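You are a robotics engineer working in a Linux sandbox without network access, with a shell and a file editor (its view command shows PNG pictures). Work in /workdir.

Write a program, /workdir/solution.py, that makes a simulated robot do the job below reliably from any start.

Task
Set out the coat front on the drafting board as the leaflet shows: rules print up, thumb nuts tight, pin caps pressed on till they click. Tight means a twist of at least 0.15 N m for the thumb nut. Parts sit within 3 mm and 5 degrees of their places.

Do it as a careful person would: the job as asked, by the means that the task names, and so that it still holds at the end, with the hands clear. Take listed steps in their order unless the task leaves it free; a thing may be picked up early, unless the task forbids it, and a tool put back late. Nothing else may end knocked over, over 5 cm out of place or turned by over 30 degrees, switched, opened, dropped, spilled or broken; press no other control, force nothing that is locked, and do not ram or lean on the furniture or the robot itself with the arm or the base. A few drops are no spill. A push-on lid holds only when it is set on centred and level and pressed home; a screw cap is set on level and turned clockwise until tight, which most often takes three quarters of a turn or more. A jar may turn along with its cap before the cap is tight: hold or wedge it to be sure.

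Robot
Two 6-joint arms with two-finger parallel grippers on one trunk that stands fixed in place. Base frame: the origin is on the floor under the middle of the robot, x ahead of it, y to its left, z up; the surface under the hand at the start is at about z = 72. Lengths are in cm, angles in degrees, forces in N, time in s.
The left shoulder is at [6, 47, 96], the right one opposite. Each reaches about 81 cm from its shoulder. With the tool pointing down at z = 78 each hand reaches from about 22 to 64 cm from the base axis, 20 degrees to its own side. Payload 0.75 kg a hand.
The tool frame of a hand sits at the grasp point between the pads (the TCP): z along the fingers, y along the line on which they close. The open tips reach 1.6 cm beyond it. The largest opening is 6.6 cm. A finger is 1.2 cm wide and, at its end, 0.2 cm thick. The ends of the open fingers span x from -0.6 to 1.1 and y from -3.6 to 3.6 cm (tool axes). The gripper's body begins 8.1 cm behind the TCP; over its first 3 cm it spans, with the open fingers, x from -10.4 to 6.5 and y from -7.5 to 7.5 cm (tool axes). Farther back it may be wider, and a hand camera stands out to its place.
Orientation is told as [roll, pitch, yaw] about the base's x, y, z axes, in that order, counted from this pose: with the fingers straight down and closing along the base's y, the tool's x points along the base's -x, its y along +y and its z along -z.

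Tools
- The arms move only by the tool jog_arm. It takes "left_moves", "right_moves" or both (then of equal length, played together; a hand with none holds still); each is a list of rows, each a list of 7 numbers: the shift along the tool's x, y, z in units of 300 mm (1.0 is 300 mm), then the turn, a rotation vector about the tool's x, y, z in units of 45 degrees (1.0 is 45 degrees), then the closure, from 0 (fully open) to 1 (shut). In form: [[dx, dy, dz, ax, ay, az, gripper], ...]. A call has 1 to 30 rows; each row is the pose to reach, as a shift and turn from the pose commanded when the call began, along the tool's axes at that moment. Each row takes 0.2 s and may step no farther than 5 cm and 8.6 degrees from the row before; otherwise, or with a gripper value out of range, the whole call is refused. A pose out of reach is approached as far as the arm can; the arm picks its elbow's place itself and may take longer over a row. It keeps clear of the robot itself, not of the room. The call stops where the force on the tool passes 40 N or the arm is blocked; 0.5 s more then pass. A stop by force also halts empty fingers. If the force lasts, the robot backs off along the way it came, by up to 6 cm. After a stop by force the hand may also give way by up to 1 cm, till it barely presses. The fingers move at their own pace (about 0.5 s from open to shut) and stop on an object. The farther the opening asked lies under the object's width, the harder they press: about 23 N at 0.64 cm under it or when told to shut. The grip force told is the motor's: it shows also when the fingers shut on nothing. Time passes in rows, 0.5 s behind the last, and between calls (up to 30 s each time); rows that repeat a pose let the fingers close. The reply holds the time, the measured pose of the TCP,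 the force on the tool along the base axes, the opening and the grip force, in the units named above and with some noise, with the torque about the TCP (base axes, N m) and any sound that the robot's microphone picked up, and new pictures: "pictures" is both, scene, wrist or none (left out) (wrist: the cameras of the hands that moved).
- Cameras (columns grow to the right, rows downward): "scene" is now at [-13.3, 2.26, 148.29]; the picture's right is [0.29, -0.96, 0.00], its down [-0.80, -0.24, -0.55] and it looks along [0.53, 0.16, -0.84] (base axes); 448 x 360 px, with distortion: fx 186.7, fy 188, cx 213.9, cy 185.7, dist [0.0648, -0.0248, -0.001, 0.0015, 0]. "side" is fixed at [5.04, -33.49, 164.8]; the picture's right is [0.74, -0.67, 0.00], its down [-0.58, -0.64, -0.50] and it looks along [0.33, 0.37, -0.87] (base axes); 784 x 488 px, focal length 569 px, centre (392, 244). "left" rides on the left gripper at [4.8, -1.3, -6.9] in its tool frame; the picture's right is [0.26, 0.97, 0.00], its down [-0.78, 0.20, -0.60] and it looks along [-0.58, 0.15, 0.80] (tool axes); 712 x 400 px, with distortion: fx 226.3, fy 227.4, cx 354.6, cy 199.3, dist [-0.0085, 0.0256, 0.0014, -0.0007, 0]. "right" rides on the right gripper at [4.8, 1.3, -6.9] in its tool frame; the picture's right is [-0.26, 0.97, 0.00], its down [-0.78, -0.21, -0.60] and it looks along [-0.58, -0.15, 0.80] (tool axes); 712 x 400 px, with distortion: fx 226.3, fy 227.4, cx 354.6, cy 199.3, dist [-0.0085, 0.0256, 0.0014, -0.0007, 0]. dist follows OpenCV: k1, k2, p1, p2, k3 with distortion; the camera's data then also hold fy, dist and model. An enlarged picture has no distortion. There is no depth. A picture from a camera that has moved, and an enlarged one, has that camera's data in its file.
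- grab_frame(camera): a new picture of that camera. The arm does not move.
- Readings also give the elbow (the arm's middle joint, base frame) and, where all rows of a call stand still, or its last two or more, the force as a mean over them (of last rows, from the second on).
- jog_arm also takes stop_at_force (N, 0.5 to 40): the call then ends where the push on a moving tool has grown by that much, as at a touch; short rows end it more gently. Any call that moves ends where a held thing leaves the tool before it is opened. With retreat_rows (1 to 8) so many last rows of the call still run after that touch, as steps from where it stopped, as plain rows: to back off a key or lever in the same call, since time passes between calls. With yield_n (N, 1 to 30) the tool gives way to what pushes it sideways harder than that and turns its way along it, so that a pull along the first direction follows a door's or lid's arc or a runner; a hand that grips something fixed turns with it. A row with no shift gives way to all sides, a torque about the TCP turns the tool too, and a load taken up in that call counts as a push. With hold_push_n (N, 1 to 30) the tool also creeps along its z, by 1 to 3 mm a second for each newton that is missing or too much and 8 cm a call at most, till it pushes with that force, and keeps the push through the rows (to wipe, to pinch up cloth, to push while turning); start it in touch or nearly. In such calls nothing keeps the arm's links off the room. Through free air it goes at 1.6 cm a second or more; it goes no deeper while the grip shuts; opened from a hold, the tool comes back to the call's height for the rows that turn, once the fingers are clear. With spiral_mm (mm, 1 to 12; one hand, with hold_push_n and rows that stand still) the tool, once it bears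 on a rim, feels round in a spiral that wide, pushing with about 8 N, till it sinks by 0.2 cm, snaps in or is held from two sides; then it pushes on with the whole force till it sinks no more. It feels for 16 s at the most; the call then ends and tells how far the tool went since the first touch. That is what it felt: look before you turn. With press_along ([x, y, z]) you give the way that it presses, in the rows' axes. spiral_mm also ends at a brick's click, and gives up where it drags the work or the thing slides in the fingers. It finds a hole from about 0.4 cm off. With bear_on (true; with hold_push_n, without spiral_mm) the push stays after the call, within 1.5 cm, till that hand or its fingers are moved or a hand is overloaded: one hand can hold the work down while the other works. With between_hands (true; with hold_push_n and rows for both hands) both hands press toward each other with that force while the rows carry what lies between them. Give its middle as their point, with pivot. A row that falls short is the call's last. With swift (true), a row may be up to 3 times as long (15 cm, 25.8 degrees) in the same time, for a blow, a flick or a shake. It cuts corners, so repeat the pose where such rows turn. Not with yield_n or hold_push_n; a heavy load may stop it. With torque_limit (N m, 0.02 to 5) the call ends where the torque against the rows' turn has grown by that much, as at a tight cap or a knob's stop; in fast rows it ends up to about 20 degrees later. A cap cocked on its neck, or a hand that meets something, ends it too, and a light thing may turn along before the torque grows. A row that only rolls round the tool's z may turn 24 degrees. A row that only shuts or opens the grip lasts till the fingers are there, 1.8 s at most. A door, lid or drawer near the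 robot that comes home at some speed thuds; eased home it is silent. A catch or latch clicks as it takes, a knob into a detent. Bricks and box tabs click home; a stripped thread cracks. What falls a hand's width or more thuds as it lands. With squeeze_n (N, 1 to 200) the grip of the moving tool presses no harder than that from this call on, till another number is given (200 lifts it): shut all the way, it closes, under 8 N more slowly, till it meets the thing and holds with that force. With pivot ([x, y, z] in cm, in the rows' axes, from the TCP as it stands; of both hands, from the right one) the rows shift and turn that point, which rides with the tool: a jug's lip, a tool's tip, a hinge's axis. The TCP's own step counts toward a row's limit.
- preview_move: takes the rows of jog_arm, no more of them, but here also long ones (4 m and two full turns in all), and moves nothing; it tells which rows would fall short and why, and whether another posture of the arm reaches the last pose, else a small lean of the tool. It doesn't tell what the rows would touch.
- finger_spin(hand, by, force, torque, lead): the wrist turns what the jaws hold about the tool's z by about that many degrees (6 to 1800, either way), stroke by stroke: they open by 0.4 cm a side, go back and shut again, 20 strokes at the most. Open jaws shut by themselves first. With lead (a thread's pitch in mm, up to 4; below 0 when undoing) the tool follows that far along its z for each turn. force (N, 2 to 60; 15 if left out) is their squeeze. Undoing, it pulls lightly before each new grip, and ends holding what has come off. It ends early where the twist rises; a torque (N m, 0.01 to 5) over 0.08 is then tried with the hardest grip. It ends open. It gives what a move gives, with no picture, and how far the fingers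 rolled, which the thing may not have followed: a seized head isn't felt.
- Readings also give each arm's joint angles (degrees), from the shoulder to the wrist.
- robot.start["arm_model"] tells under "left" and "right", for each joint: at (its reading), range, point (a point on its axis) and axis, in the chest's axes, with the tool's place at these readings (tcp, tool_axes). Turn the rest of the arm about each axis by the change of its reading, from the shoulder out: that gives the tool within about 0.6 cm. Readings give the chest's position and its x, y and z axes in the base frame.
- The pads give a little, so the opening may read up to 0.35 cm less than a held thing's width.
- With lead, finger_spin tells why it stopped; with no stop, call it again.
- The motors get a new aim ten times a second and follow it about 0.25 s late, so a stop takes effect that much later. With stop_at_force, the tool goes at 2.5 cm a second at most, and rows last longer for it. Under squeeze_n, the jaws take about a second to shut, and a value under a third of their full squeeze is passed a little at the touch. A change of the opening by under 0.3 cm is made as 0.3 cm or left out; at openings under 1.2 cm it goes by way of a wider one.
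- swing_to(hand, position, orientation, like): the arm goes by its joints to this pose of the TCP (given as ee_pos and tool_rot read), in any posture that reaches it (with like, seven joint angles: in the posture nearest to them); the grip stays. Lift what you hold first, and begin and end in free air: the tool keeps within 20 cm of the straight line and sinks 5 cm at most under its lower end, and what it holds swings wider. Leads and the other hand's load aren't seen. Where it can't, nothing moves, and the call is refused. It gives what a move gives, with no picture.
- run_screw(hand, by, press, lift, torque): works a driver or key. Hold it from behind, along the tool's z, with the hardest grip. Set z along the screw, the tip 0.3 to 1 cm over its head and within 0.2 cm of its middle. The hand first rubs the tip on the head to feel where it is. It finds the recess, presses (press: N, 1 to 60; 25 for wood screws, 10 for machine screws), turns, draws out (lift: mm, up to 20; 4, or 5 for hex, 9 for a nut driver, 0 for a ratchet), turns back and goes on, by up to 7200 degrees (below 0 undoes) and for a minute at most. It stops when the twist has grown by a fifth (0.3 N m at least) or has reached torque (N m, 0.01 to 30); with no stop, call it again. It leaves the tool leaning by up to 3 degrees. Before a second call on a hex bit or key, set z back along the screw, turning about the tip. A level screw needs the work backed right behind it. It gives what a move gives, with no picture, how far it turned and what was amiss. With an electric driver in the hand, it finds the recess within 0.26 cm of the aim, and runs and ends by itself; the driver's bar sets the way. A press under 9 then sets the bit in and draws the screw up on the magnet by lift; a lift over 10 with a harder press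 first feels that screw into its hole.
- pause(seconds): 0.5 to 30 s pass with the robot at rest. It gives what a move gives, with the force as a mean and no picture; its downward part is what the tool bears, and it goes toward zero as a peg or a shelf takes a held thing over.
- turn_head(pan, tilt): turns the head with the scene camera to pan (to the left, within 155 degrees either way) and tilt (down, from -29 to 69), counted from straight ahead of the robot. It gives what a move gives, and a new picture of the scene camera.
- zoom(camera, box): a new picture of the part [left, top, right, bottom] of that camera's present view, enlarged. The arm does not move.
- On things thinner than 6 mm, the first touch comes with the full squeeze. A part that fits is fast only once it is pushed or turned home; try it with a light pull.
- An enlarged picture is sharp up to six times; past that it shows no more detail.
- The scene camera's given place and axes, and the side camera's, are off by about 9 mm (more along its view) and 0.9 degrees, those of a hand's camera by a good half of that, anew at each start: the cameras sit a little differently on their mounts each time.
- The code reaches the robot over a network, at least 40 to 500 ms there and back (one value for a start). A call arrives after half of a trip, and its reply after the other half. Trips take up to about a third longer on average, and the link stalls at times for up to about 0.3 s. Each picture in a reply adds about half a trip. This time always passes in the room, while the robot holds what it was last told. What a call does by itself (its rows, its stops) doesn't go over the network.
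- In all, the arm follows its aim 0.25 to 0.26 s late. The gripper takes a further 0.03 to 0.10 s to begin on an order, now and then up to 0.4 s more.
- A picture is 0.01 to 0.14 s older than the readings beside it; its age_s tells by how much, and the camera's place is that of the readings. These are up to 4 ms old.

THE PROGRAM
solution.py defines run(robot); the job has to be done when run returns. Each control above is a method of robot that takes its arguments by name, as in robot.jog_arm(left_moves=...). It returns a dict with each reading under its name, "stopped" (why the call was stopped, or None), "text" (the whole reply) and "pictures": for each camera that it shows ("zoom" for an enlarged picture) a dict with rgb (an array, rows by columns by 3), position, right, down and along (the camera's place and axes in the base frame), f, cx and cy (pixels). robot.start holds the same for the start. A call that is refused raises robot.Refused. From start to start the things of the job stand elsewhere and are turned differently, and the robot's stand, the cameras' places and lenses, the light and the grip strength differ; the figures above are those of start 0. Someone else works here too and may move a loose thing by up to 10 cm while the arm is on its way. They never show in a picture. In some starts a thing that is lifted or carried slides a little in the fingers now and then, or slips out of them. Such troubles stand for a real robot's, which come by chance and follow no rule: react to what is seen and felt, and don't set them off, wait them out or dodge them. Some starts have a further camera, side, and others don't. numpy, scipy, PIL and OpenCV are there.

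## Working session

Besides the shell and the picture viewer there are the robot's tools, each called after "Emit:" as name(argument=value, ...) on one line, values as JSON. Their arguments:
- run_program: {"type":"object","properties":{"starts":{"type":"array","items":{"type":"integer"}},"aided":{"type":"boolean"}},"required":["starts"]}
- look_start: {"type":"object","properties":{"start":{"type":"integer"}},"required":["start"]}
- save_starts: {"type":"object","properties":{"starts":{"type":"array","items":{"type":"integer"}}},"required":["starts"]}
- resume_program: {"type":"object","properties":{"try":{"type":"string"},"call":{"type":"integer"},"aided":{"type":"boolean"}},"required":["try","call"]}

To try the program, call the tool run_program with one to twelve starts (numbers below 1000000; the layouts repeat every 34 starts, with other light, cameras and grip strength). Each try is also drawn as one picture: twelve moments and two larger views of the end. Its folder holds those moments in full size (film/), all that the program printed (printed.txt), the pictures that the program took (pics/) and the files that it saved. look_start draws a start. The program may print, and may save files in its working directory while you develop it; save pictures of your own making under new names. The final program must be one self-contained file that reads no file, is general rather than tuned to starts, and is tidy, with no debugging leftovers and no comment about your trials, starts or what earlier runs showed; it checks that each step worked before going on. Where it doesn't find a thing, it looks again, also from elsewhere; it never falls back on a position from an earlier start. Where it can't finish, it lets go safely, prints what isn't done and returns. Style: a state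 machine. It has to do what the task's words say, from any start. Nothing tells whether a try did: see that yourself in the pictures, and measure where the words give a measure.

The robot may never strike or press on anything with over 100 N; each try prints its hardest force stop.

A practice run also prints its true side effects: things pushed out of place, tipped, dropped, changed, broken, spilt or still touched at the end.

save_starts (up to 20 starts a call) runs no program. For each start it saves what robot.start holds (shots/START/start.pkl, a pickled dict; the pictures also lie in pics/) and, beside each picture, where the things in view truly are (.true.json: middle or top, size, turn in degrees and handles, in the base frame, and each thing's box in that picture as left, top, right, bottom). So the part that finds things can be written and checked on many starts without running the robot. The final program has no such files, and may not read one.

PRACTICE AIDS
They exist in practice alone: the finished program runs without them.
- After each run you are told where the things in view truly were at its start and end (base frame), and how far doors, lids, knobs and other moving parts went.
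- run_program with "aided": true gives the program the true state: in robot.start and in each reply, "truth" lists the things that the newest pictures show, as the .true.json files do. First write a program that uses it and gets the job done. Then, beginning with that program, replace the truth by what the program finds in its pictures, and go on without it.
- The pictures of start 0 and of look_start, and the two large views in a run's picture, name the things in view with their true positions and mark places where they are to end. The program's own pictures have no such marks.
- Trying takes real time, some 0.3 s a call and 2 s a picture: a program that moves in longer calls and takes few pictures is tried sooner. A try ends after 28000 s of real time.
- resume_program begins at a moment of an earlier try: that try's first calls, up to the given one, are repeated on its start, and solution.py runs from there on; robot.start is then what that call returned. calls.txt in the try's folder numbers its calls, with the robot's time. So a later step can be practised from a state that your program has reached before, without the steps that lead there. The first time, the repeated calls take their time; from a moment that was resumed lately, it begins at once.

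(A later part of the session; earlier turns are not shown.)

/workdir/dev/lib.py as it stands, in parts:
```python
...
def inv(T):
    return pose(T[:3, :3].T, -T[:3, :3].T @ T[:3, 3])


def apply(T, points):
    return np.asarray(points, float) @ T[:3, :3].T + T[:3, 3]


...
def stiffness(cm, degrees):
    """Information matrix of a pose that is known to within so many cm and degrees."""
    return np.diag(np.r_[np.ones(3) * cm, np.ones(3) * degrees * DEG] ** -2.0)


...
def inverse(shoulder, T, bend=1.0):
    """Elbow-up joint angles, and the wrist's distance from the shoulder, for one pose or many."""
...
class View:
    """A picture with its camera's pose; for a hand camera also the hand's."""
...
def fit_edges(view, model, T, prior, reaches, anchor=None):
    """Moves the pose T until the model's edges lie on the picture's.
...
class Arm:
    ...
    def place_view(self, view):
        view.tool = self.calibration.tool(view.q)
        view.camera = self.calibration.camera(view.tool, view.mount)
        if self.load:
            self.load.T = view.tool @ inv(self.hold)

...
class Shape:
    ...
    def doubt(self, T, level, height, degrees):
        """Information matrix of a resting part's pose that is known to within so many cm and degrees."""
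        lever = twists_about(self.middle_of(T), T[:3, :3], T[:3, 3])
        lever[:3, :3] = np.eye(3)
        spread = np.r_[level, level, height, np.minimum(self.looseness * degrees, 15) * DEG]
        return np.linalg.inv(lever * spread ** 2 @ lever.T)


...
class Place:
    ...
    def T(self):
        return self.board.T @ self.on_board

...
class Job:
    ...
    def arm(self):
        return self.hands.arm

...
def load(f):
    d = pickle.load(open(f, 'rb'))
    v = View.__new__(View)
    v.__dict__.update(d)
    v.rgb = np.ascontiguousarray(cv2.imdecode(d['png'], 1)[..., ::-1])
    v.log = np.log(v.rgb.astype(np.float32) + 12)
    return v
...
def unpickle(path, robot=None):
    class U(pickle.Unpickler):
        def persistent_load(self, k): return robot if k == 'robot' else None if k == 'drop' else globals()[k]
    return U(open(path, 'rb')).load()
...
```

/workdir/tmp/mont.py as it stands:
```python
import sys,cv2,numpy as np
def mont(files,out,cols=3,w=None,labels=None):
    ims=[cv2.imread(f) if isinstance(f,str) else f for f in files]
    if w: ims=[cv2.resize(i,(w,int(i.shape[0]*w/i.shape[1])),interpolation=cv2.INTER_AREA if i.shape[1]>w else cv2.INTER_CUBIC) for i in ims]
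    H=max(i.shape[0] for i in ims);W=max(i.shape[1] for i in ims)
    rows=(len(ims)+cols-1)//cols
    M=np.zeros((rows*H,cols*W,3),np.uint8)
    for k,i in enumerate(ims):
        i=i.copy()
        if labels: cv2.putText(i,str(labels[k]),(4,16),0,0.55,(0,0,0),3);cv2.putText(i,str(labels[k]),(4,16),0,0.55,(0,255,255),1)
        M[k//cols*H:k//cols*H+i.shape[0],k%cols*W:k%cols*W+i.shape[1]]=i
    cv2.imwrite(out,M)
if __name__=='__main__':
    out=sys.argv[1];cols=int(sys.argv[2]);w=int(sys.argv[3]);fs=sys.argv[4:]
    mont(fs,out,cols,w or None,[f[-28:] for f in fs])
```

```bash
cd /workdir && for s in 0 7 14 2 3 11; do stat -c '%y %n' runs/031_start$s/solution.py runs/031_start$s/out.txt | cut -c12-19,36-; done; nproc; du -sh runs; df -h . | tail -1; ./lg 031_start11 "thumb nut|stroke|sunk|!!" 400 | grep -vE "scan|examine|refit|search" | head -70
```

```text
05:19:59 runs/031_start0/solution.py
06:35:31 runs/031_start0/out.txt
05:19:59 runs/031_start7/solution.py
06:32:19 runs/031_start7/out.txt
05:19:48 runs/031_start14/solution.py
06:06:52 runs/031_start14/out.txt
05:19:48 runs/031_start2/solution.py
06:03:26 runs/031_start2/out.txt
05:19:48 runs/031_start3/solution.py
06:23:19 runs/031_start3/out.txt
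05:19:48 runs/031_start11/solution.py
05:49:56 runs/031_start11/out.txt
2
2.8G	runs
/dev/vda        252G  4.4G   77G   6% /
!! MISHAP stopped in row 3 (left hand): the held thing left the tool; the commanded pose is now the measured one
!! FAILED in PICK long rule
!! MISHAP stopped in row 4 (right hand): the held thing left the tool; the commanded pose is now the measured one
!! FAILED in CARRY chest rule
120 thumb nut locate 0.96 1.00 [ 40.15 -16.53  72.85] [ 0.51  0.2   0.08 -0.53 -0.58 -0.22]
== checkpoint call 462 t 804.6 PICK 8 thumb nut
124 thumb nut locate 0.88 1.00 [35.9   0.47 74.  ] [ -0.27   0.46  -0.04   0.18   0.05 -59.94]
== checkpoint call 480 t 827.1 PICK 8 thumb nut
!! board doubted 124 68 [ 1.07 -0.29 -0.14 -0.04 -0.23 -0.02]
== checkpoint call 493 t 856.9 INSERT 8 thumb nut
!! board doubted 123 78 [ 1.07 -0.24  0.87  0.06  0.33 -0.06]
!! board doubted 117 76 [-0.11 -0.02  0.71  0.04  0.33 -0.01]
  INSERT thumb nut 0 True off 0.05 height 0.57 of 0.80 [0.57]
== checkpoint call 511 t 871.9 TIGHTEN 8 thumb nut
  stroke 60 of 60 False [-0.26 -0.57  1.39] [-15.8   9.    2.4] [0.14, -0.15, 0.13] 2.31 
  stroke 60 of 60 False [ 0.59 -0.85  1.79] [-18.8  10.6   5.5] [0.13, -0.19, 0.14] 2.46 
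  stroke 60 of 60 False [ 0.58 -1.16  0.97] [-14.6   7.9   2.2] [0.07, -0.13, 0.11] 2.46 
  sunk to 5.29 mm, idle 0, merit 0.91
  stroke 60 of 60 False [0.02 0.35 1.61] [-20.1  14.    5.1] [0.08, -0.34, 0.11] 2.31 
  stroke 60 of 60 False [ 0.44 -0.09  1.53] [-17.4  11.4   4.4] [0.09, -0.2, 0.11] 2.46 
  stroke 60 of 60 False [0.14 0.02 0.49] [-16.   10.    2.8] [0.03, -0.25, 0.14] 2.46 
  sunk to 4.74 mm, idle 0, merit 0.91
  stroke 60 of 60 False [0.36 0.24 0.22] [-15.9   9.2   3.1] [0.16, 0.0, 0.12] 2.31 
  stroke 60 of 60 False [ 0.55 -0.02  0.17] [-14.8   9.1   2.3] [0.1, -0.19, 0.11] 2.46 
  stroke 60 of 60 False [ 0.64 -0.15  0.14] [-13.    7.8   2.5] [0.1, -0.15, 0.13] 2.46 
  sunk to 4.29 mm, idle 0, merit 0.95
  stroke 60 of 60 False [0.55 0.03 0.63] [-15.9  10.4   3.9] [0.09, -0.25, 0.17] 2.31 
  stroke 60 of 60 False [ 0.39  0.1  -0.45] [-17.8  10.3   3.1] [0.12, -0.25, 0.11] 2.46 
  stroke 60 of 60 False [ 0.58 -0.    0.16] [-17.4  11.3   4.2] [-0.09, -0.14, 0.18] 2.46 
  sunk to 3.75 mm, idle 0, merit 0.95
  stroke 60 of 60 False [0.5  0.05 0.24] [-15.8   9.1   2.6] [0.09, -0.17, 0.11] 2.31 
  stroke 60 of 60 False [0.45 0.36 0.26] [-17.7  10.5   3.5] [0.06, -0.18, 0.1] 2.46 
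  stroke 60 of 60 False [ 0.55 -0.27  0.21] [-15.6   8.2   2.2] [0.0, -0.1, 0.13] 2.46 
  sunk to 4.25 mm, idle 180, merit 0.95
  stroke 60 of 60 False [-0.07  0.8   1.26] [-21.   13.8   6.4] [0.21, -0.25, 0.15] 2.31 
  stroke 60 of 60 False [0.16 0.38 1.24] [-19.5  11.8   6.3] [0.12, -0.26, 0.1] 2.46 
  stroke 60 of 60 False [0.02 0.03 1.22] [-20.6  12.9   5.7] [0.08, -0.24, 0.15] 2.44 
  sunk to 3.81 mm, idle 361, merit 0.93
  stroke 60 of 60 False [-0.1   0.7   1.33] [-19.6  12.7   5. ] [0.2, -0.28, 0.12] 2.31 
  stroke 60 of 60 False [0.02 1.19 0.97] [-20.3  13.2   5.7] [0.15, -0.25, 0.13] 2.48 
  stroke 60 of 60 False [0.29 0.39 0.6 ] [-18.4  11.8   5. ] [0.07, -0.24, 0.17] 2.44 
  sunk to 3.26 mm, idle 0, merit 0.97
  stroke 60 of 60 False [-0.04  0.46  1.66] [-22.4  14.9   6.6] [0.05, -0.3, 0.15] 2.31 
  stroke 61 of 60 False [-0.11  0.48  1.25] [-19.5  13.1   5.9] [0.12, -0.26, 0.13] 2.48 
  stroke 60 of 60 False [ 0.64 -0.61  1.64] [-18.7  12.8   5.2] [0.11, -0.23, 0.14] 2.33 
  sunk to 2.70 mm, idle 0, merit 0.95
  stroke 60 of 60 False [ 0.6  -1.19  1.31] [-17.7   9.9   3.6] [0.17, -0.23, 0.11] 2.31 
  stroke 60 of 60 False [ 0.4  -0.29  1.05] [-17.3  10.9   6.1] [0.11, -0.28, 0.13] 2.48 
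  stroke 60 of 60 False [-0.35  0.59  0.4 ] [-19.2  11.6   5.1] [0.05, -0.22, 0.18] 2.42 
  sunk to 2.24 mm, idle 0, merit 0.96
  stroke 60 of 60 False [-0.35  0.77  0.95] [-19.2  12.1   5.9] [0.21, -0.31, 0.12] 2.31 
  stroke 60 of 60 False [-0.34  0.46  1.38] [-22.5  15.4   6.3] [0.09, -0.19, 0.14] 2.46 
  stroke 60 of 60 False [-0.35  0.43  0.98] [-19.6  12.    5.4] [0.03, -0.28, 0.17] 2.44 
  sunk to 1.66 mm, idle 0, merit 0.96
  stroke 60 of 60 False [-0.35  0.24  0.92] [-18.8  11.7   4.2] [0.16, -0.12, 0.16] 2.31 
  stroke 60 of 60 False [-0.79  0.74  0.88] [-20.   14.5   6.3] [0.11, -0.22, 0.15] 2.46 
  stroke 60 of 60 False [-0.53  0.79  0.57] [-20.7  13.9   6.4] [0.1, -0.25, 0.15] 2.46 
  sunk to 1.14 mm, idle 0, merit 0.97
  stroke 61 of 60 False [-0.29  0.38  1.3 ] [-20.   12.    5.5] [0.06, -0.28, 0.15] 2.31 
  stroke 60 of 60 False [-0.65  0.56  0.82] [-20.5  13.6   6.3] [0.1, -0.26, 0.17] 2.46 
  stroke 60 of 60 False [-0.52  0.41  1.  ] [-15.4  10.7   5.7] [0.03, 0.04, 0.41] 2.44 
  sunk to 0.67 mm, idle 0, merit 0.93
  stroke 12 of 60 True [0.66 0.29 0.36] [-9.3 10.2 -1.7] [-0.09, -0.02, -0.38] 2.31 
  sunk to 0.53 mm, idle 12, merit 0.95
  stroke 24 of 60 True [-1.05  0.82 -2.05] [ 1.7 -1.3 -0.5] [-0.14, -0.01, -0.35] 2.31 
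  sunk to 0.32 mm, idle 0, merit 0.96
CHECK thumb nut 0.49 [ 0.06 -0.04  0.03]
!! FAILED in CHECK thumb nut
== checkpoint call 702 t 1224.4 SEARCH 8 thumb nut
== checkpoint call 712 t 1241.3 CHOOSE 8 thumb nut
```

```bash
cd /workdir && for s in 0 7 14 2 3 11; do echo "== $s pics $(ls runs/031_start$s/pics/*.png | wc -l) zoom $(grep -c '^#[0-9]* zoom' runs/031_start$s/text.txt)"; done; grep -B3 "CHECK thumb nut 0.4" runs/031_start11/out.txt runs/031_start2/out.txt | cut -c1-170; grep -h "^CHECK" runs/031_start*/out.txt | grep -E "nut|cap|peg" | cut -c1-60 | awk '{printf "%s %s %s %s %s | ", $3,$4,$5,$6,$7} END {print ""}'; cat tmp/v2.py
```

```text
== 0 pics 553 zoom 229
== 7 pics 540 zoom 235
== 14 pics 325 zoom 119
== 2 pics 311 zoom 130
== 3 pics 452 zoom 196
== 11 pics 232 zoom 86
runs/031_start11/out.txt-  sunk to 0.32 mm, idle 0, merit 0.96
runs/031_start11/out.txt-== CHECK call 699 t 1217.6
runs/031_start11/out.txt-143 thumb nut refit 0.49 1.00 [ 0.06 -0.04  0.03 -0.09  0.19  8.31]
runs/031_start11/out.txt:CHECK thumb nut 0.49 [ 0.06 -0.04  0.03]
nut 0.91 [-0.47 -0.28 0.92] | nut 0.85 [-0.05 -0.01 -0.02] | nut 0.93 [-0.59 0.17 -0.37] | nut 0.91 [-0.08 0.04 -0.22] | cap 0.83 [ 0.14 -0.01 | cap 0.94 [ 0.78 -0.62 | cap 0.94 [-0.6 0.02 0.45] | cap 0.93 [-0.39 -0.02 1.11] | cap 0.94 [-0.2 -0.23 0.46] | peg 0.94 [-0.63 -0.25 -0.06] | nut 0.49 [ 0.06 -0.04 | nut 0.85 [0.13 0.04 0.16] | nut 0.94 [-0.25 0.03 0.29] | nut 0.73 [-0.21 0.2 2.36] | nut 0.79 [-0.25 0.32 2.29] | nut 0.81 [-0.34 0.14 2.2 | nut 0.85 [-0.28 0.5 2.17] | nut 0.82 [-0.29 0.31 2.03] | nut 0.80 [-0.47 0.04 1.89] | nut 0.82 [-0.54 0.29 1.94] | nut 0.81 [-0.4 0.33 1.92] | nut 0.78 [ 0.05 -0.15 | nut 0.22 [-0.13 0.45 0.8 | nut 0.82 [-0.34 0.01 0.15] | nut 0.53 [-0.21 0.24 0.65] | nut 0.81 [-0.24 0.42 -0.37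] | nut 0.96 [0.06 0.44 0.78] | cap 0.94 [ 0.2 0.73 | cap 0.94 [0.07 0.64 0.96] | cap 0.94 [ 0.63 0.62 | cap 0.94 [0.02 0.4 0.43] | cap 0.91 [ 0.09 0.54 | peg 0.91 [ 0.57 -0.13 | peg 0.80 [-0.28 0.41 2.71] | nut 0.70 [-0.3 -0.21 0.12] | nut 0.82 [-0.39 -0.11 0.66] | nut 0.73 [ 0.77 -0.26 | nut 0.96 [-0.01 -0.07 -0.09] | cap 0.94 [ 0.01 -0.19 | cap 0.94 [-0.37 0.04 -0.22] | cap 0.90 [ 0. 0.09 | cap 0.88 [ 0.07 -0.24 | cap 0.91 [ 0.27 -0.08 | peg 0.83 [ 0.74 -0.44 | peg 0.86 [ 0.28 -0.6 | 
import sys,glob,os
os.environ['OFFLINE']='1'
sys.path[:0]=['dev','tmp']
from lib import *
from mont import mont
fs=[f for p in sys.argv[3:] for f in sorted(glob.glob(p))]
mont([drawn(load(f)) for f in fs],'tmp/m1.png',int(sys.argv[1]),int(sys.argv[2]) or None,[f[5:8]+f[14:].replace('/v/',' ')[:-4] for f in fs])
```

```bash
cd /workdir && ./lg 031_start14 "pocket|sunk|True \[|!!|plan" 400 | grep -vE "scan|examine|refit|search" | tail -75 | head -60
```

```text
  sunk to 3.16 mm, idle 0, merit 0.76
  sunk to 2.61 mm, idle 0, merit 0.80
  sunk to 2.14 mm, idle 0, merit 0.74
  sunk to 1.64 mm, idle 0, merit 0.66
  sunk to 1.11 mm, idle 0, merit 0.76
  sunk to 0.64 mm, idle 0, merit 0.73
  stroke 136 of 180 True [-1.41 -0.63 -0.73] [-1.5  1.4 -1.1] [0.0, -0.13, -0.28] 2.31 
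  sunk to -0.21 mm, idle 0, merit 0.83
  stroke 5 of 45 True [-0.    0.53  1.02] [-0.7  0.5  0.3] [-0.11, -0.12, -0.43] 2.35 
  sunk to -0.15 mm, idle 5, merit 0.78
plan right final [13.5  6.5  1.5] tilts [15, 15] hold [-0.    0.    2.29] sweep 70 [2.51 0.42 2.1  0.  ]
  sunk to 5.77 mm, idle 0, merit 0.97
  sunk to 5.13 mm, idle 0, merit 0.97
  sunk to 4.59 mm, idle 0, merit 0.97
  sunk to 4.01 mm, idle 0, merit 0.97
  sunk to 3.47 mm, idle 0, merit 0.97
  sunk to 2.97 mm, idle 0, merit 0.97
  sunk to 2.39 mm, idle 0, merit 0.97
  sunk to 1.86 mm, idle 0, merit 0.97
  sunk to 1.24 mm, idle 0, merit 0.96
  sunk to 0.69 mm, idle 0, merit 0.96
  stroke 15 of 70 True [ 1.63 -0.15  0.76] [-13.3 -10.6  -2. ] [0.08, -0.13, -0.39] 2.35 
  sunk to 0.72 mm, idle 154, merit 0.88
plan right transfer [ 10.5 -10.    0. ] tilts [0, 0] hold [0.33 0.   2.25] sweep 30 [3.73 0.01 0.01 3.72]
plan left final [-12.5  -6.5   1. ] tilts [0, 0] hold [0.33 0.   2.25] sweep 180 [0.72 0.   0.72 0.  ]
  sunk to 5.53 mm, idle 180, merit 0.88
  sunk to 5.04 mm, idle 0, merit 0.86
  sunk to 4.50 mm, idle 0, merit 0.88
  sunk to 4.08 mm, idle 0, merit 0.85
  sunk to 3.54 mm, idle 0, merit 0.89
  sunk to 3.09 mm, idle 0, merit 0.90
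  sunk to 2.53 mm, idle 0, merit 0.93
  stroke 49 of 180 True [0.31 0.18 0.26] [ 3.1 -0.7  2.8] [0.09, 0.23, -0.28] 2.33 
  sunk to 2.24 mm, idle 49, merit 0.91
  stroke 12 of 180 True [ 1.08  0.46 -0.39] [-1.8  2.   0.1] [-0.04, -0.21, -0.46] 2.31 
  sunk to 2.22 mm, idle 0, merit 0.76
!! FAILED in TIGHTEN thumb nut
  stroke 16 of 180 True [ 1.43  0.44 -0.41] [ 4.  -1.4  2.7] [0.05, 0.14, -0.18] 2.31 
  sunk to 2.18 mm, idle 16, merit 0.73
  stroke 20 of 180 True [ 0.02  0.76 -0.07] [-1.9  1.6  1.1] [0.06, -0.18, -0.25] 2.33 
  sunk to 2.17 mm, idle 35, merit 0.75
!! FAILED in TIGHTEN thumb nut
  stroke 29 of 180 True [ 0.56  0.66 -0.59] [-1.4  0.9 -0.2] [0.01, -0.23, -0.39] 2.35 
  sunk to 1.83 mm, idle 0, merit 0.84
!! MISHAP stopped in row 19 (left hand): the held thing left the tool; the commanded pose is now the measured one
!! FAILED in TIGHTEN thumb nut
  stroke 2 of 180 True [ 1.17  0.95 -0.65] [ 2.7 -1.   2.7] [0.09, 0.13, -0.08] 2.4 
  sunk to 2.05 mm, idle 2, merit 0.73
  stroke 48 of 180 True [ 2.19 -0.98 -0.51] [-0.6 -0.7 -0.6] [-0.08, -0.1, -0.14] 2.35 
  sunk to 2.20 mm, idle 50, merit 0.89
!! FAILED in TIGHTEN thumb nut
  stroke 2 of 180 True [ 0.26  1.17 -0.64] [-1.   1.7  0.6] [0.05, -0.08, -0.31] 2.35 
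  sunk to 1.96 mm, idle 2, merit 0.76
  stroke 4 of 180 True [ 1.66  0.68 -0.53] [ 4.8 -3.7  1.9] [0.1, 0.21, -0.21] 2.35 
  sunk to 2.04 mm, idle 6, merit 0.74
!! FAILED in TIGHTEN thumb nut
  stroke 4 of 180 True [ 0.93  0.99 -0.39] [ 4.6 -2.2  2.8] [0.07, -0.04, -0.23] 2.35 
  sunk to 1.98 mm, idle 4, merit 0.76
!! MISHAP stopped in row 20 (left hand): the held thing left the tool; the commanded pose is now the measured one
!! FAILED in TIGHTEN thumb nut
```

```bash
cd /workdir && ./lg 031_start14 "(INSERT|CHECK) (pocket|long|waist).*\[" ; ls runs/031_start14/v | tail -4; ./lg 031_start2 "CHECK thumb" 3; grep -B1 "CHECK thumb nut 0.22" runs/031_start2/out.txt | cut -c1-100; n=$(grep -B1 "CHECK thumb nut 0.22" runs/031_start2/out.txt | head -1 | cut -d' ' -f1); python3 tmp/v2.py 2 700 "runs/031_start11/v/0143*" "runs/031_start2/v/$(printf %04d $n)*" "runs/031_start14/v/$(ls runs/031_start14/v | tail -2 | head -1)" "runs/031_start14/v/$(ls runs/031_start14/v | tail -1)"
```

```text
  INSERT long rule 0 True off 0.13 height 0.11 of 1.80 [0.1  0.11 0.11 0.11]
CHECK long rule 0.91 [-1.13  0.73 -0.2  -1.14  0.73 -0.24 -1.16  0.73 -0.3  -1.19  0.73 -0.39]
  INSERT long rule 0 True off 0.12 height 0.12 of 1.80 [0.07 0.08 0.1  0.12]
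CHECK long rule 0.98 [ 0.55 -0.93  0.02  0.54 -0.93 -0.11  0.52 -0.93 -0.35  0.49 -0.93 -0.64]
  INSERT pocket rule 0 True off 0.14 height 0.10 of 1.30 [ 0.1  -0.05]
CHECK pocket rule 0.96 [-0.1  -1.29  0.23 -0.09 -0.08 -0.31]
  INSERT waist rule 0 True off 0.08 height -0.01 of 1.30 [-0.08 -0.01]
CHECK waist rule 0.96 [ 0.19 -0.46 -1.41  0.19 -0.08 -0.66]
0209_refit.pkl
0210_refit.pkl
0211_refit.pkl
0212_refit.pkl
CHECK thumb nut 0.78 [ 0.05 -0.15  0.74]
CHECK thumb nut 0.22 [-0.13  0.45  0.8 ]
!! FAILED in CHECK thumb nut
169 thumb nut refit 0.22 1.00 [-0.13  0.45  0.8  -0.39  0.37 -6.44]
CHECK thumb nut 0.22 [-0.13  0.45  0.8 ]
```

View /workdir/tmp/m1.png

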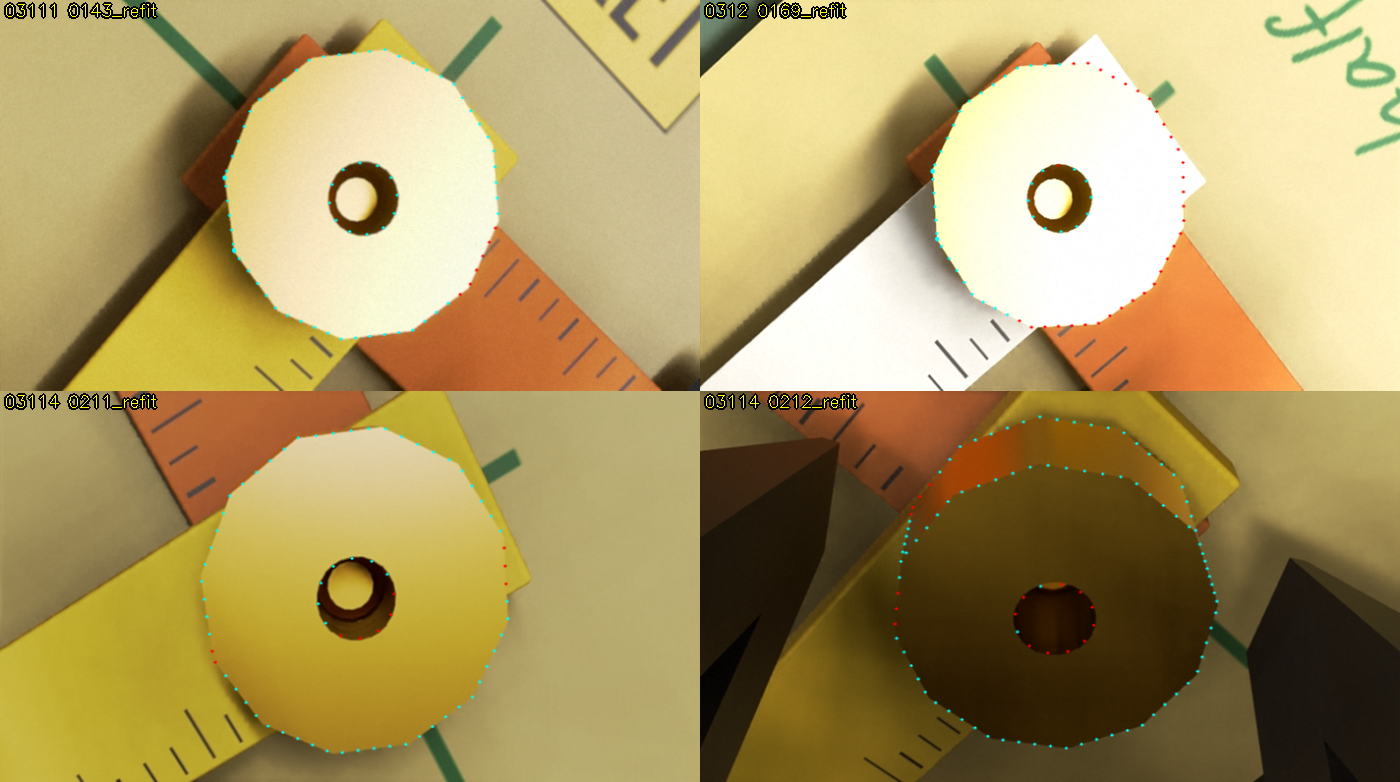

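```bash
cd /workdir && ls runs/031_start14/pics | sed -n '1,3p;200,203p'; cat runs/031_start14/pics/$(ls runs/031_start14/pics | grep json | sed -n 100p); ./lg 031_start14 "checkpoint|CHECK|sunk to (5|-|0)" 400 | grep -A45 "INSERT 7" | cut -c1-80; cat tmp/mont.py | head -20
```

```text
000_left.json
000_left.png
000_right.json
107_zoom.png
1083_left.json
1083_left.png
1084_zoom.json
{"position": [40.2, -41.12, 96.71], "right": [-0.9578, 0.2876, -0.0073], "down": [0.2551, 0.861, 0.4401], "along": [0.1329, 0.4197, -0.898], "f": 1330.6, "cx": 1287.0, "cy": 353.1, "age_s": 0.024}== checkpoint call 419 t 781.5 INSERT 7 armhole template
== CHECK call 433 t 796.7
CHECK armhole template 0.91 [ 1.37 -0.43  0.41  0.89 -0.41 -0.7 ]
== checkpoint call 435 t 801.4 CHOOSE 8 armhole template
== checkpoint call 441 t 814.6 PICK 8 thumb nut
== checkpoint call 461 t 838.7 PICK 8 thumb nut
== checkpoint call 478 t 865.6 INSERT 8 thumb nut
== checkpoint call 488 t 873.8 TIGHTEN 8 thumb nut
  sunk to 5.66 mm, idle 180, merit 0.74
  sunk to 5.22 mm, idle 0, merit 0.76
  sunk to 0.64 mm, idle 0, merit 0.73
  sunk to -0.21 mm, idle 0, merit 0.83
  sunk to -0.15 mm, idle 5, merit 0.78
== CHECK call 581 t 1114.7
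CHECK thumb nut 0.85 [0.13 0.04 0.16]
== checkpoint call 584 t 1117.6 CHOOSE 9 thumb nut
== checkpoint call 589 t 1128.3 PICK 9 thumb nut
== checkpoint call 597 t 1144.9 INSERT 9 thumb nut
== checkpoint call 608 t 1153.5 TIGHTEN 9 thumb nut
  sunk to 5.77 mm, idle 0, merit 0.97
  sunk to 5.13 mm, idle 0, merit 0.97
  sunk to 0.69 mm, idle 0, merit 0.96
  sunk to 0.72 mm, idle 154, merit 0.88
== CHECK call 774 t 1489.1
CHECK thumb nut 0.94 [-0.25  0.03  0.29]
== checkpoint call 777 t 1494.6 CHOOSE 10 thumb nut
== checkpoint call 779 t 1497.8 PICK 10 thumb nut
== checkpoint call 800 t 1525.3 PICK 10 thumb nut
== checkpoint call 815 t 1550.3 INSERT 10 thumb nut
== checkpoint call 828 t 1560.7 TIGHTEN 10 thumb nut
  sunk to 5.53 mm, idle 180, merit 0.88
  sunk to 5.04 mm, idle 0, merit 0.86
== CHECK call 885 t 1716.0
CHECK thumb nut 0.73 [-0.21  0.2   2.36]
== checkpoint call 888 t 1719.1 TIGHTEN 10 thumb nut
== CHECK call 903 t 1737.2
CHECK thumb nut 0.79 [-0.25  0.32  2.29]
== checkpoint call 906 t 1740.1 TIGHTEN 10 thumb nut
== CHECK call 921 t 1765.1
CHECK thumb nut 0.81 [-0.34  0.14  2.2 ]
== checkpoint call 924 t 1768.0 TIGHTEN 10 thumb nut
== CHECK call 941 t 1791.5
CHECK thumb nut 0.85 [-0.28  0.5   2.17]
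== checkpoint call 944 t 1794.4 TIGHTEN 10 thumb nut
== CHECK call 961 t 1813.9
CHECK thumb nut 0.82 [-0.29  0.31  2.03]
import sys,cv2,numpy as np
def mont(files,out,cols=3,w=None,labels=None):
    ims=[cv2.imread(f) if isinstance(f,str) else f for f in files]
    if w: ims=[cv2.resize(i,(w,int(i.shape[0]*w/i.shape[1])),interpolation=cv2.INTER_AREA if i.shape[1]>w else cv2.INTER_CUBIC) for i in ims]
    H=max(i.shape[0] for i in ims);W=max(i.shape[1] for i in ims)
    rows=(len(ims)+cols-1)//cols
    M=np.zeros((rows*H,cols*W,3),np.uint8)
    for k,i in enumerate(ims):
        i=i.copy()
        if labels: cv2.putText(i,str(labels[k]),(4,16),0,0.55,(0,0,0),3);cv2.putText(i,str(labels[k]),(4,16),0,0.55,(0,255,255),1)
        M[k//cols*H:k//cols*H+i.shape[0],k%cols*W:k%cols*W+i.shape[1]]=i
    cv2.imwrite(out,M)
if __name__=='__main__':
    out=sys.argv[1];cols=int(sys.argv[2]);w=int(sys.argv[3]);fs=sys.argv[4:]
    mont(fs,out,cols,w or None,[f[-28:] for f in fs])
```

```bash
cd /workdir && cat > tmp/picfit.py <<'EOF'
import sys,glob,os,json
os.environ['OFFLINE']='1'
sys.path[:0]=['dev','tmp']
from lib import *
def job_at(run, call):
    fs=sorted(glob.glob(f'runs/{run}/ck/0*.pkl')); f=[f for f in fs if int(f[-9:-4])<=call][-1]
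    return unpickle(f)
def pic_view(run, f, job):
    d=json.load(open(f[:-4]+'.json')); d['rgb']=cv2.imread(f)[...,::-1]
    v=View(d); arm=[a for a in job.hands.arms if a.name in f][0]
    told=v.told@inv(arm.mount); v.q=inverse(arm.shoulder,told)[0]; v.mount=arm.mount; v.opening=3.0
    arm.load=None; arm.place_view(v); return v
if __name__=='__main__':
    run=sys.argv[1]
    for f in sorted(glob.glob(f'runs/{run}/pics/*_left.png')+glob.glob(f'runs/{run}/pics/*_right.png'), key=lambda f:int(os.path.basename(f).split('_')[0])):
        n=int(os.path.basename(f).split('_')[0])
        if not int(sys.argv[2])<=n<=int(sys.argv[3]): continue
        job=job_at(run,n); v=pic_view(run,f,job)
        b=fit_edges(v,job.board,job.board.T,stiffness(.5,1),(6,3,2)); v.camera=job.board.T@inv(b.T)@v.camera; v.tool=job.board.T@inv(b.T)@v.tool
        th=[t for t in job.things if t.shape.name==sys.argv[4]][0]
        fit=th.shape.fit(v,th.T,th.shape.doubt(th.T,.05,.3,3),(6,3,2))
        if fit.in_sight>.5: print(n,os.path.basename(f),b.agreeing,'%.2f %.2f'%(fit.merit,fit.in_sight),(apply(fit.T,th.shape.holes)-apply(th.T,th.shape.holes))[:,2]*10, apply(inv(job.board.T)@th.T,th.shape.holes)[:,1])
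EOF
python3 tmp/picfit.py 031_start14 400 900 "pocket rule"
```

```text
402 402_left.png 75 0.40 0.61 [1.75 0.8 ] [10.96 11.08]
406 406_left.png 206 0.59 0.57 [-2.12  3.74] [10.96 11.08]
407 407_left.png 186 0.36 0.58 [ 0.84 -0.06] [10.96 11.08]
431 431_left.png 258 0.44 0.77 [2.82 1.41] [10.96 11.08]
454 454_right.png 196 0.55 0.98 [1.38 0.86] [10.96 11.08]
490 490_right.png 121 0.48 0.73 [ 1.27 -0.32] [10.96 11.08]
624 624_left.png 87 0.35 0.77 [ 1.15 -1.28] [10.96 11.08]
652 652_right.png 120 0.57 1.00 [ 0.9  -0.57] [10.96 11.08]
655 655_right.png 104 0.60 1.00 [ 0.97 -0.39] [10.96 11.08]
663 663_right.png 111 0.65 1.00 [ 0.94 -1.34] [10.96 11.08]
837 837_right.png 241 0.49 0.82 [0.33 2.05] [10.96 11.08]
```

```bash
cd /workdir && sed -i 's/if t.shape.name==sys.argv\[4\]\]\[0\]/if t.shape.name==sys.argv[4] and t.place][0]/' tmp/picfit.py && python3 tmp/picfit.py 031_start14 400 1000 "pocket rule" | cut -c1-70
```

```text
406 406_left.png 206 0.90 0.63 [-3.07 -1.36] [-6.5  6.5]
407 407_left.png 186 0.87 0.70 [2.32 0.22] [-6.5  6.5]
528 528_left.png 87 0.32 0.84 [ 0.29 -0.62] [-6.5  6.5]
531 531_left.png 86 0.34 0.79 [ 0.34 -0.76] [-6.5  6.5]
538 538_left.png 79 0.32 0.75 [ 0.24 -0.94] [-6.5  6.5]
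624 624_left.png 87 0.29 0.53 [-0.65 -0.68] [-6.5  6.5]
633 633_left.png 69 0.31 0.65 [-0.16 -1.1 ] [-6.5  6.5]
639 639_left.png 102 0.70 0.94 [ 1.61 -2.14] [-6.5  6.5]
893 893_left.png 121 0.33 0.61 [ 0.71 -0.39] [-6.5  6.5]
901 901_left.png 118 0.34 0.62 [ 0.5  -0.28] [-6.5  6.5]
908 908_left.png 122 0.33 0.63 [ 0.42 -0.32] [-6.5  6.5]
914 914_left.png 116 0.33 0.62 [ 0.82 -0.56] [-6.5  6.5]
920 920_left.png 119 0.33 0.62 [ 0.99 -0.79] [-6.5  6.5]
927 927_left.png 107 0.33 0.62 [ 0.62 -0.45] [-6.5  6.5]
933 933_left.png 113 0.32 0.62 [ 0.69 -0.5 ] [-6.5  6.5]
940 940_left.png 101 0.43 1.00 [ 1.54 -0.64] [-6.5  6.5]
987 987_left.png 318 0.50 1.00 [ 0.63 -1.34] [-6.5  6.5]
```

```bash
cd /workdir && python3 tmp/mont.py tmp/m1.png 2 712 runs/031_start14/pics/{407,639,940,987}_left.png
```

```text
(no output)
```

View /workdir/tmp/m1.png

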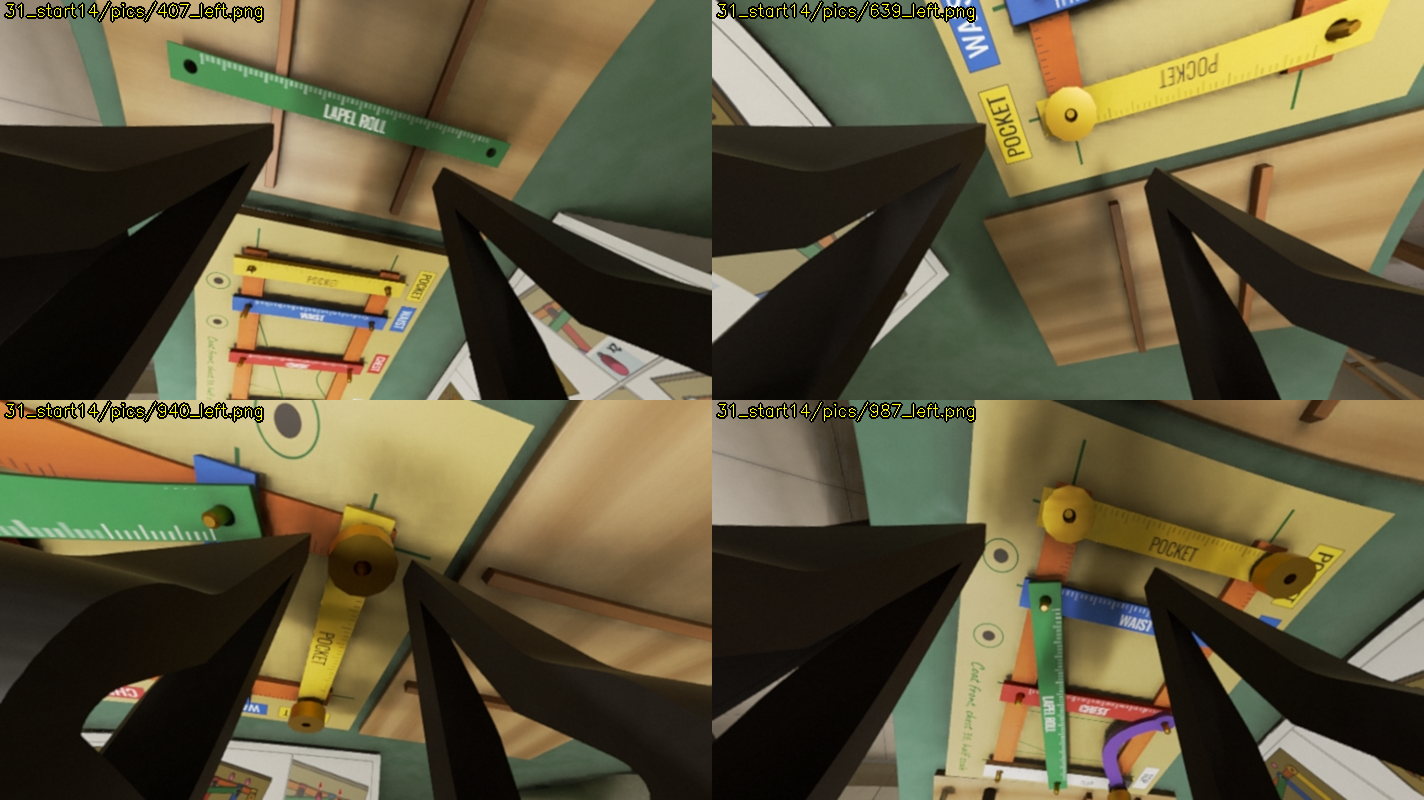

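```bash
cd /workdir && python3 - <<'EOF'
import glob,os
for run in ['031_start0','031_start11','029_start0']:
    fs=sorted(glob.glob(f'runs/{run}/ck/0*.pkl')); t0=os.path.getmtime(f'runs/{run}/solution.py')
    print(run,[(int(f[-9:-4]),round((os.path.getmtime(f)-t0)/60,1)) for f in fs[::max(1,len(fs)//14)]])
EOF
./lg 031_start0 "plan|!!|INSERT .*off|CHECK .*\[|press|push|locate" 400 | grep -A60 "pin cap" | tail -62 | cut -c1-150
```

```text
031_start0 [(41, 1.7), (149, 4.1), (205, 5.4), (269, 6.9), (360, 9.4), (393, 10.2), (472, 12.9), (553, 14.7), (865, 40.3), (1030, 52.0), (1198, 62.2), (1269, 64.4), (1411, 68.1), (1493, 70.3), (1585, 72.8)]
031_start11 [(41, 1.7), (120, 3.5), (130, 3.8), (194, 5.1), (229, 5.9), (238, 6.3), (264, 7.0), (303, 8.1), (330, 9.0), (377, 10.3), (421, 11.6), (457, 12.7), (493, 13.7), (712, 28.5), (746, 30.1)]
029_start0 [(41, 1.5), (117, 2.8), (140, 3.2), (201, 4.1), (252, 5.1), (279, 5.7), (316, 6.6), (348, 7.4), (445, 9.9), (473, 10.6), (504, 11.4), (544, 12.7), (590, 13.7), (696, 20.7), (715, 21.2), (733, 21.7)]
248 pin cap locate 0.93 1.00 [ 36.01 -11.52  72.76] [ 1.1  -1.03  0.95  0.14 -0.11 -0.71]
plan left final [ 2.1 -6.5  1. ] tilts [20, 20] hold [-0.12  0.    2.14] sweep 0 [1.91 0.74 1.16 0.  ]
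  INSERT pin cap 0 True off 0.03 height 0.72 of 0.80 [0.72]
  INSERT pin cap 1 True off 0.05 height 0.20 of 0.80 [0.2]
  press left tilt 0 [ 1.65 -0.48  2.96 -0.16 -0.42  0.03] [-12.    8.3   2.3]
   push 10 [ 2.38 -0.56  1.13  0.03  0.13  0.05] [-10.5   7.8   9.2] False
   push 6 [ 3.18 -0.07  0.34  0.05  0.03  0.15] [-7.9  5.7 13.5] False
   push 4 [ 3.47  0.12  0.05 -0.02 -0.09  0.15] [-0.5  0.6 14.5] False
   push 4 [3.58 0.13 0.05 0.05 0.03 0.15] [-7.9  4.5 19. ] False
   push 3 [ 3.57  0.22  0.06 -0.1  -0.21  0.14] [ 5.9 -5.8 21.4] False
   push 3 [ 3.46  0.21 -0.04 -0.1  -0.21  0.14] [ 2.6 -2.6 23.2] False
   push 3 [ 3.36  0.32  0.05 -0.2  -0.23  0.23] [-5.9  5.2 23.4] False
   push 3 [ 3.55  0.41 -0.04 -0.28 -0.35  0.23] [ 9.7 -8.2 27. ] False
CHECK pin cap 0.83 [ 0.14 -0.01  0.12]
257 pin cap locate 0.94 1.00 [ 36.02 -16.35  72.74] [ 0.47 -0.83  0.09 -0.03  0.18  8.15]
plan right final [-7.1 -6.5  1.5] tilts [25, 25] hold [-0.23  0.    2.12] sweep 0 [2.73 1.19 1.54 0.  ]
  INSERT pin cap 0 True off 0.05 height 0.18 of 0.80 [0.18]
  press left tilt 10 [ 1.5  -0.98  0.88 -0.05 -0.03 -0.09] [-14.2  12.2   4. ]
   push 10 [ 2.21 -1.17  0.55 -0.14  0.17 -0.11] [-10.3   9.6  10.5] False
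   push 6 [ 1.71 -0.77 -1.05 -0.08  0.25 -0.11] [-7.   6.4 13.4] True
CHECK pin cap 0.94 [ 0.78 -0.62  1.77]
264 pin cap locate 0.94 1.00 [ 36.03 -21.14  72.74] [ 1.18 -1.33  0.22  0.16  0.26  7.15]
plan right transfer [-15.  10.   0.] tilts [0, 0] hold [0.33 0.   2.1 ] sweep 0 [3.41 0.03 0.   3.38]
268 pin cap locate 0.93 1.00 [32.18 -3.   73.93] [ 0.36  1.17 -0.66  0.08  0.23  8.23]
plan left final [13.5 -0.4  1.5] tilts [0, 0] hold [0.33 0.   2.1 ] sweep 0 [0.38 0.01 0.36 0.  ]
  INSERT pin cap 0 True off 0.14 height 0.39 of 0.80 [0.39]
  INSERT pin cap 1 True off 0.12 height 0.93 of 0.80 [0.93]
  INSERT pin cap 2 True off 0.15 height 0.90 of 0.80 [0.9]
  INSERT pin cap 3 True off 0.13 height 0.83 of 0.80 [0.83]
!! FAILED in INSERT pin cap
281 pin cap locate 0.88 1.00 [32.17 -2.99 73.92] [ -0.15   0.02  -0.68   0.44  -0.17 -21.89]
plan left final [13.5 -0.4  1.5] tilts [0, 0] hold [0.33 0.   2.1 ] sweep 0 [0.38 0.02 0.36 0.  ]
  INSERT pin cap 0 True off 0.04 height 0.20 of 0.80 [0.2]
  press left tilt 0 [ 1.34 -1.39  1.58 -0.2  -0.32  0.02] [1.7 0.  8.4]
   push 10 [ 1.35 -1.52  1.2  -0.08 -0.5  -0.29] [ 4.2 -2.4 15.3] False
   push 6 [ 0.75 -1.22  0.49 -0.03 -0.41 -0.49] [ 0.  -0.2 17.8] True
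CHECK pin cap 0.94 [-0.6   0.02  0.45]
288 pin cap locate 0.94 1.00 [ 36.02 -25.94  72.74] [ 0.75 -0.57  0.25 -0.01  0.29 -2.02]
plan right final [2.1 6.5 1.5] tilts [30, 30] hold [-0.34  0.    2.1 ] sweep 0 [3.85 1.79 2.06 0.  ]
  INSERT pin cap 0 True off 0.05 height 0.44 of 0.80 [0.44]
  INSERT pin cap 1 True off 0.02 height 1.15 of 0.80 [1.15]
  INSERT pin cap 2 True off 0.01 height 0.14 of 0.80 [0.14]
  press left tilt 0 [ 0.22 -0.55  0.99 -0.1   0.08  0.1 ] [-4.   3.7  7.9]
   push 10 [ 0.2  -0.25 -0.42 -0.17  0.15  0.3 ] [-3.9  2.2 13.9] True
CHECK pin cap 0.93 [-0.39 -0.02  1.11]
299 pin cap locate 0.94 1.00 [ 35.97 -30.79  72.76] [-0.53 -1.06  0.8  -0.05  0.01  1.72]
plan right final [-7.1  6.5  1. ] tilts [5, 5] hold [0.22 0.   2.12] sweep 0 [0.95 0.22 0.73 0.  ]
  INSERT pin cap 0 True off 0.06 height 0.12 of 0.80 [0.12]
  press right tilt 10 [ 0.86  0.8   0.33  0.24 -0.18 -0.06] [ 6.9 10.   6.5]
   push 10 [ 0.24  0.11  0.43  0.07 -0.07 -0.05] [ 3.2  3.2 11.7] False
   push 6 [ 0.27  0.19  0.33  0.24 -0.18 -0.06] [ 4.9 10.5 15.7] False
   push 4 [ 0.27 -0.3  -0.57  0.15 -0.13 -0.06] [-0.3 -3.1 17.5] True
CHECK pin cap 0.94 [-0.2  -0.23  0.46]
306 button peg locate 0.80 1.00 [ 28.76 -18.6   71.64] [ 1.76 -3.68 -2.19 -5.88 -2.03 -5.64]
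plan right transfer [-10.5  10.    0. ] tilts [0, 0] hold [0.33 0.   3.35] sweep 0 [3.43 0.06 0.01 3.37]
310 button peg locate 0.93 1.00 [32.55  1.26 73.91] [   0.02   -1.04   -0.88    0.3    -0.17 -101.83]
plan left final [-2.5 -9.8 -1.2] tilts [10, 10] hold [0.11 0.   3.39] sweep 0 [0.37 0.13 0.23 0.  ]
  INSERT button peg 0 True off 0.07 height -0.11 of 1.20 [-0.11]
CHECK button peg 0.94 [-0.63 -0.25 -0.06]
317 button peg locate 0.03 1.00 [ 31.16 -31.82  72.72] [-1.33  4.82 -0.01  0.1   0.69 -3.45]
!! FAILED in LOCATE button peg
```

```bash
cd /workdir && grep -n -i "heard" runs/031_start0/text.txt | awk -F: '{print $1": "$3 $4}' | head -30; awk '/^#[0-9]+ /{c=$1} /heard/{print c, $0}' runs/031_start0/text.txt | tr '\n' ';'; echo; ./lg 031_start0 "checkpoint" 400 | tail -32 | cut -c15-70 | tr '\n' ';'
```

```text
23945:  snap
24868:  snap
27707:  snap
28950:  snap
29916:  snap
30279:  thud
#1212 heard: snap;#1259 heard: snap;#1406 heard: snap;#1471 heard: snap;#1520 heard: snap;#1539 heard: thud;
call 1030 t 1814.3 PICK 11 thumb nut;call 1044 t 1831.8 INSERT 11 thumb nut;call 1057 t 1841.6 TIGHTEN 11 thumb nut;call 1155 t 2079.3 CHOOSE 12 thumb nut;call 1157 t 2081.6 PICK 12 pin cap;call 1173 t 2108.4 INSERT 12 pin cap;call 1198 t 2129.3 PRESS 12 pin cap;call 1216 t 2153.6 CHOOSE 13 pin cap;call 1221 t 2164.3 PICK 13 pin cap;call 1233 t 2185.1 INSERT 13 pin cap;call 1247 t 2197.6 PRESS 13 pin cap;call 1264 t 2223.9 CHOOSE 14 pin cap;call 1269 t 2236.0 PICK 14 pin cap;call 1297 t 2264.3 PICK 14 pin cap;call 1309 t 2286.4 INSERT 14 pin cap;call 1370 t 2339.3 PICK 14 pin cap;call 1384 t 2360.4 INSERT 14 pin cap;call 1399 t 2373.1 PRESS 14 pin cap;call 1411 t 2385.7 CHOOSE 15 pin cap;call 1416 t 2393.9 PICK 15 pin cap;call 1425 t 2413.6 INSERT 15 pin cap;call 1463 t 2445.7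 PRESS 15 pin cap;call 1476 t 2465.8 CHOOSE 16 pin cap;call 1481 t 2474.6 PICK 16 pin cap;call 1493 t 2494.5 INSERT 16 pin cap;call 1512 t 2510.8 PRESS 16 pin cap;call 1525 t 2528.0 CHOOSE 17 pin cap;call 1527 t 2531.5 PICK 17 button peg;call 1553 t 2563.2 PICK 17 button peg;call 1566 t 2586.0 INSERT 17 button peg;call 1585 t 2605.4 CHOOSE 18 button peg;call 1590 t 2617.2 SEARCH 18 button peg;
```

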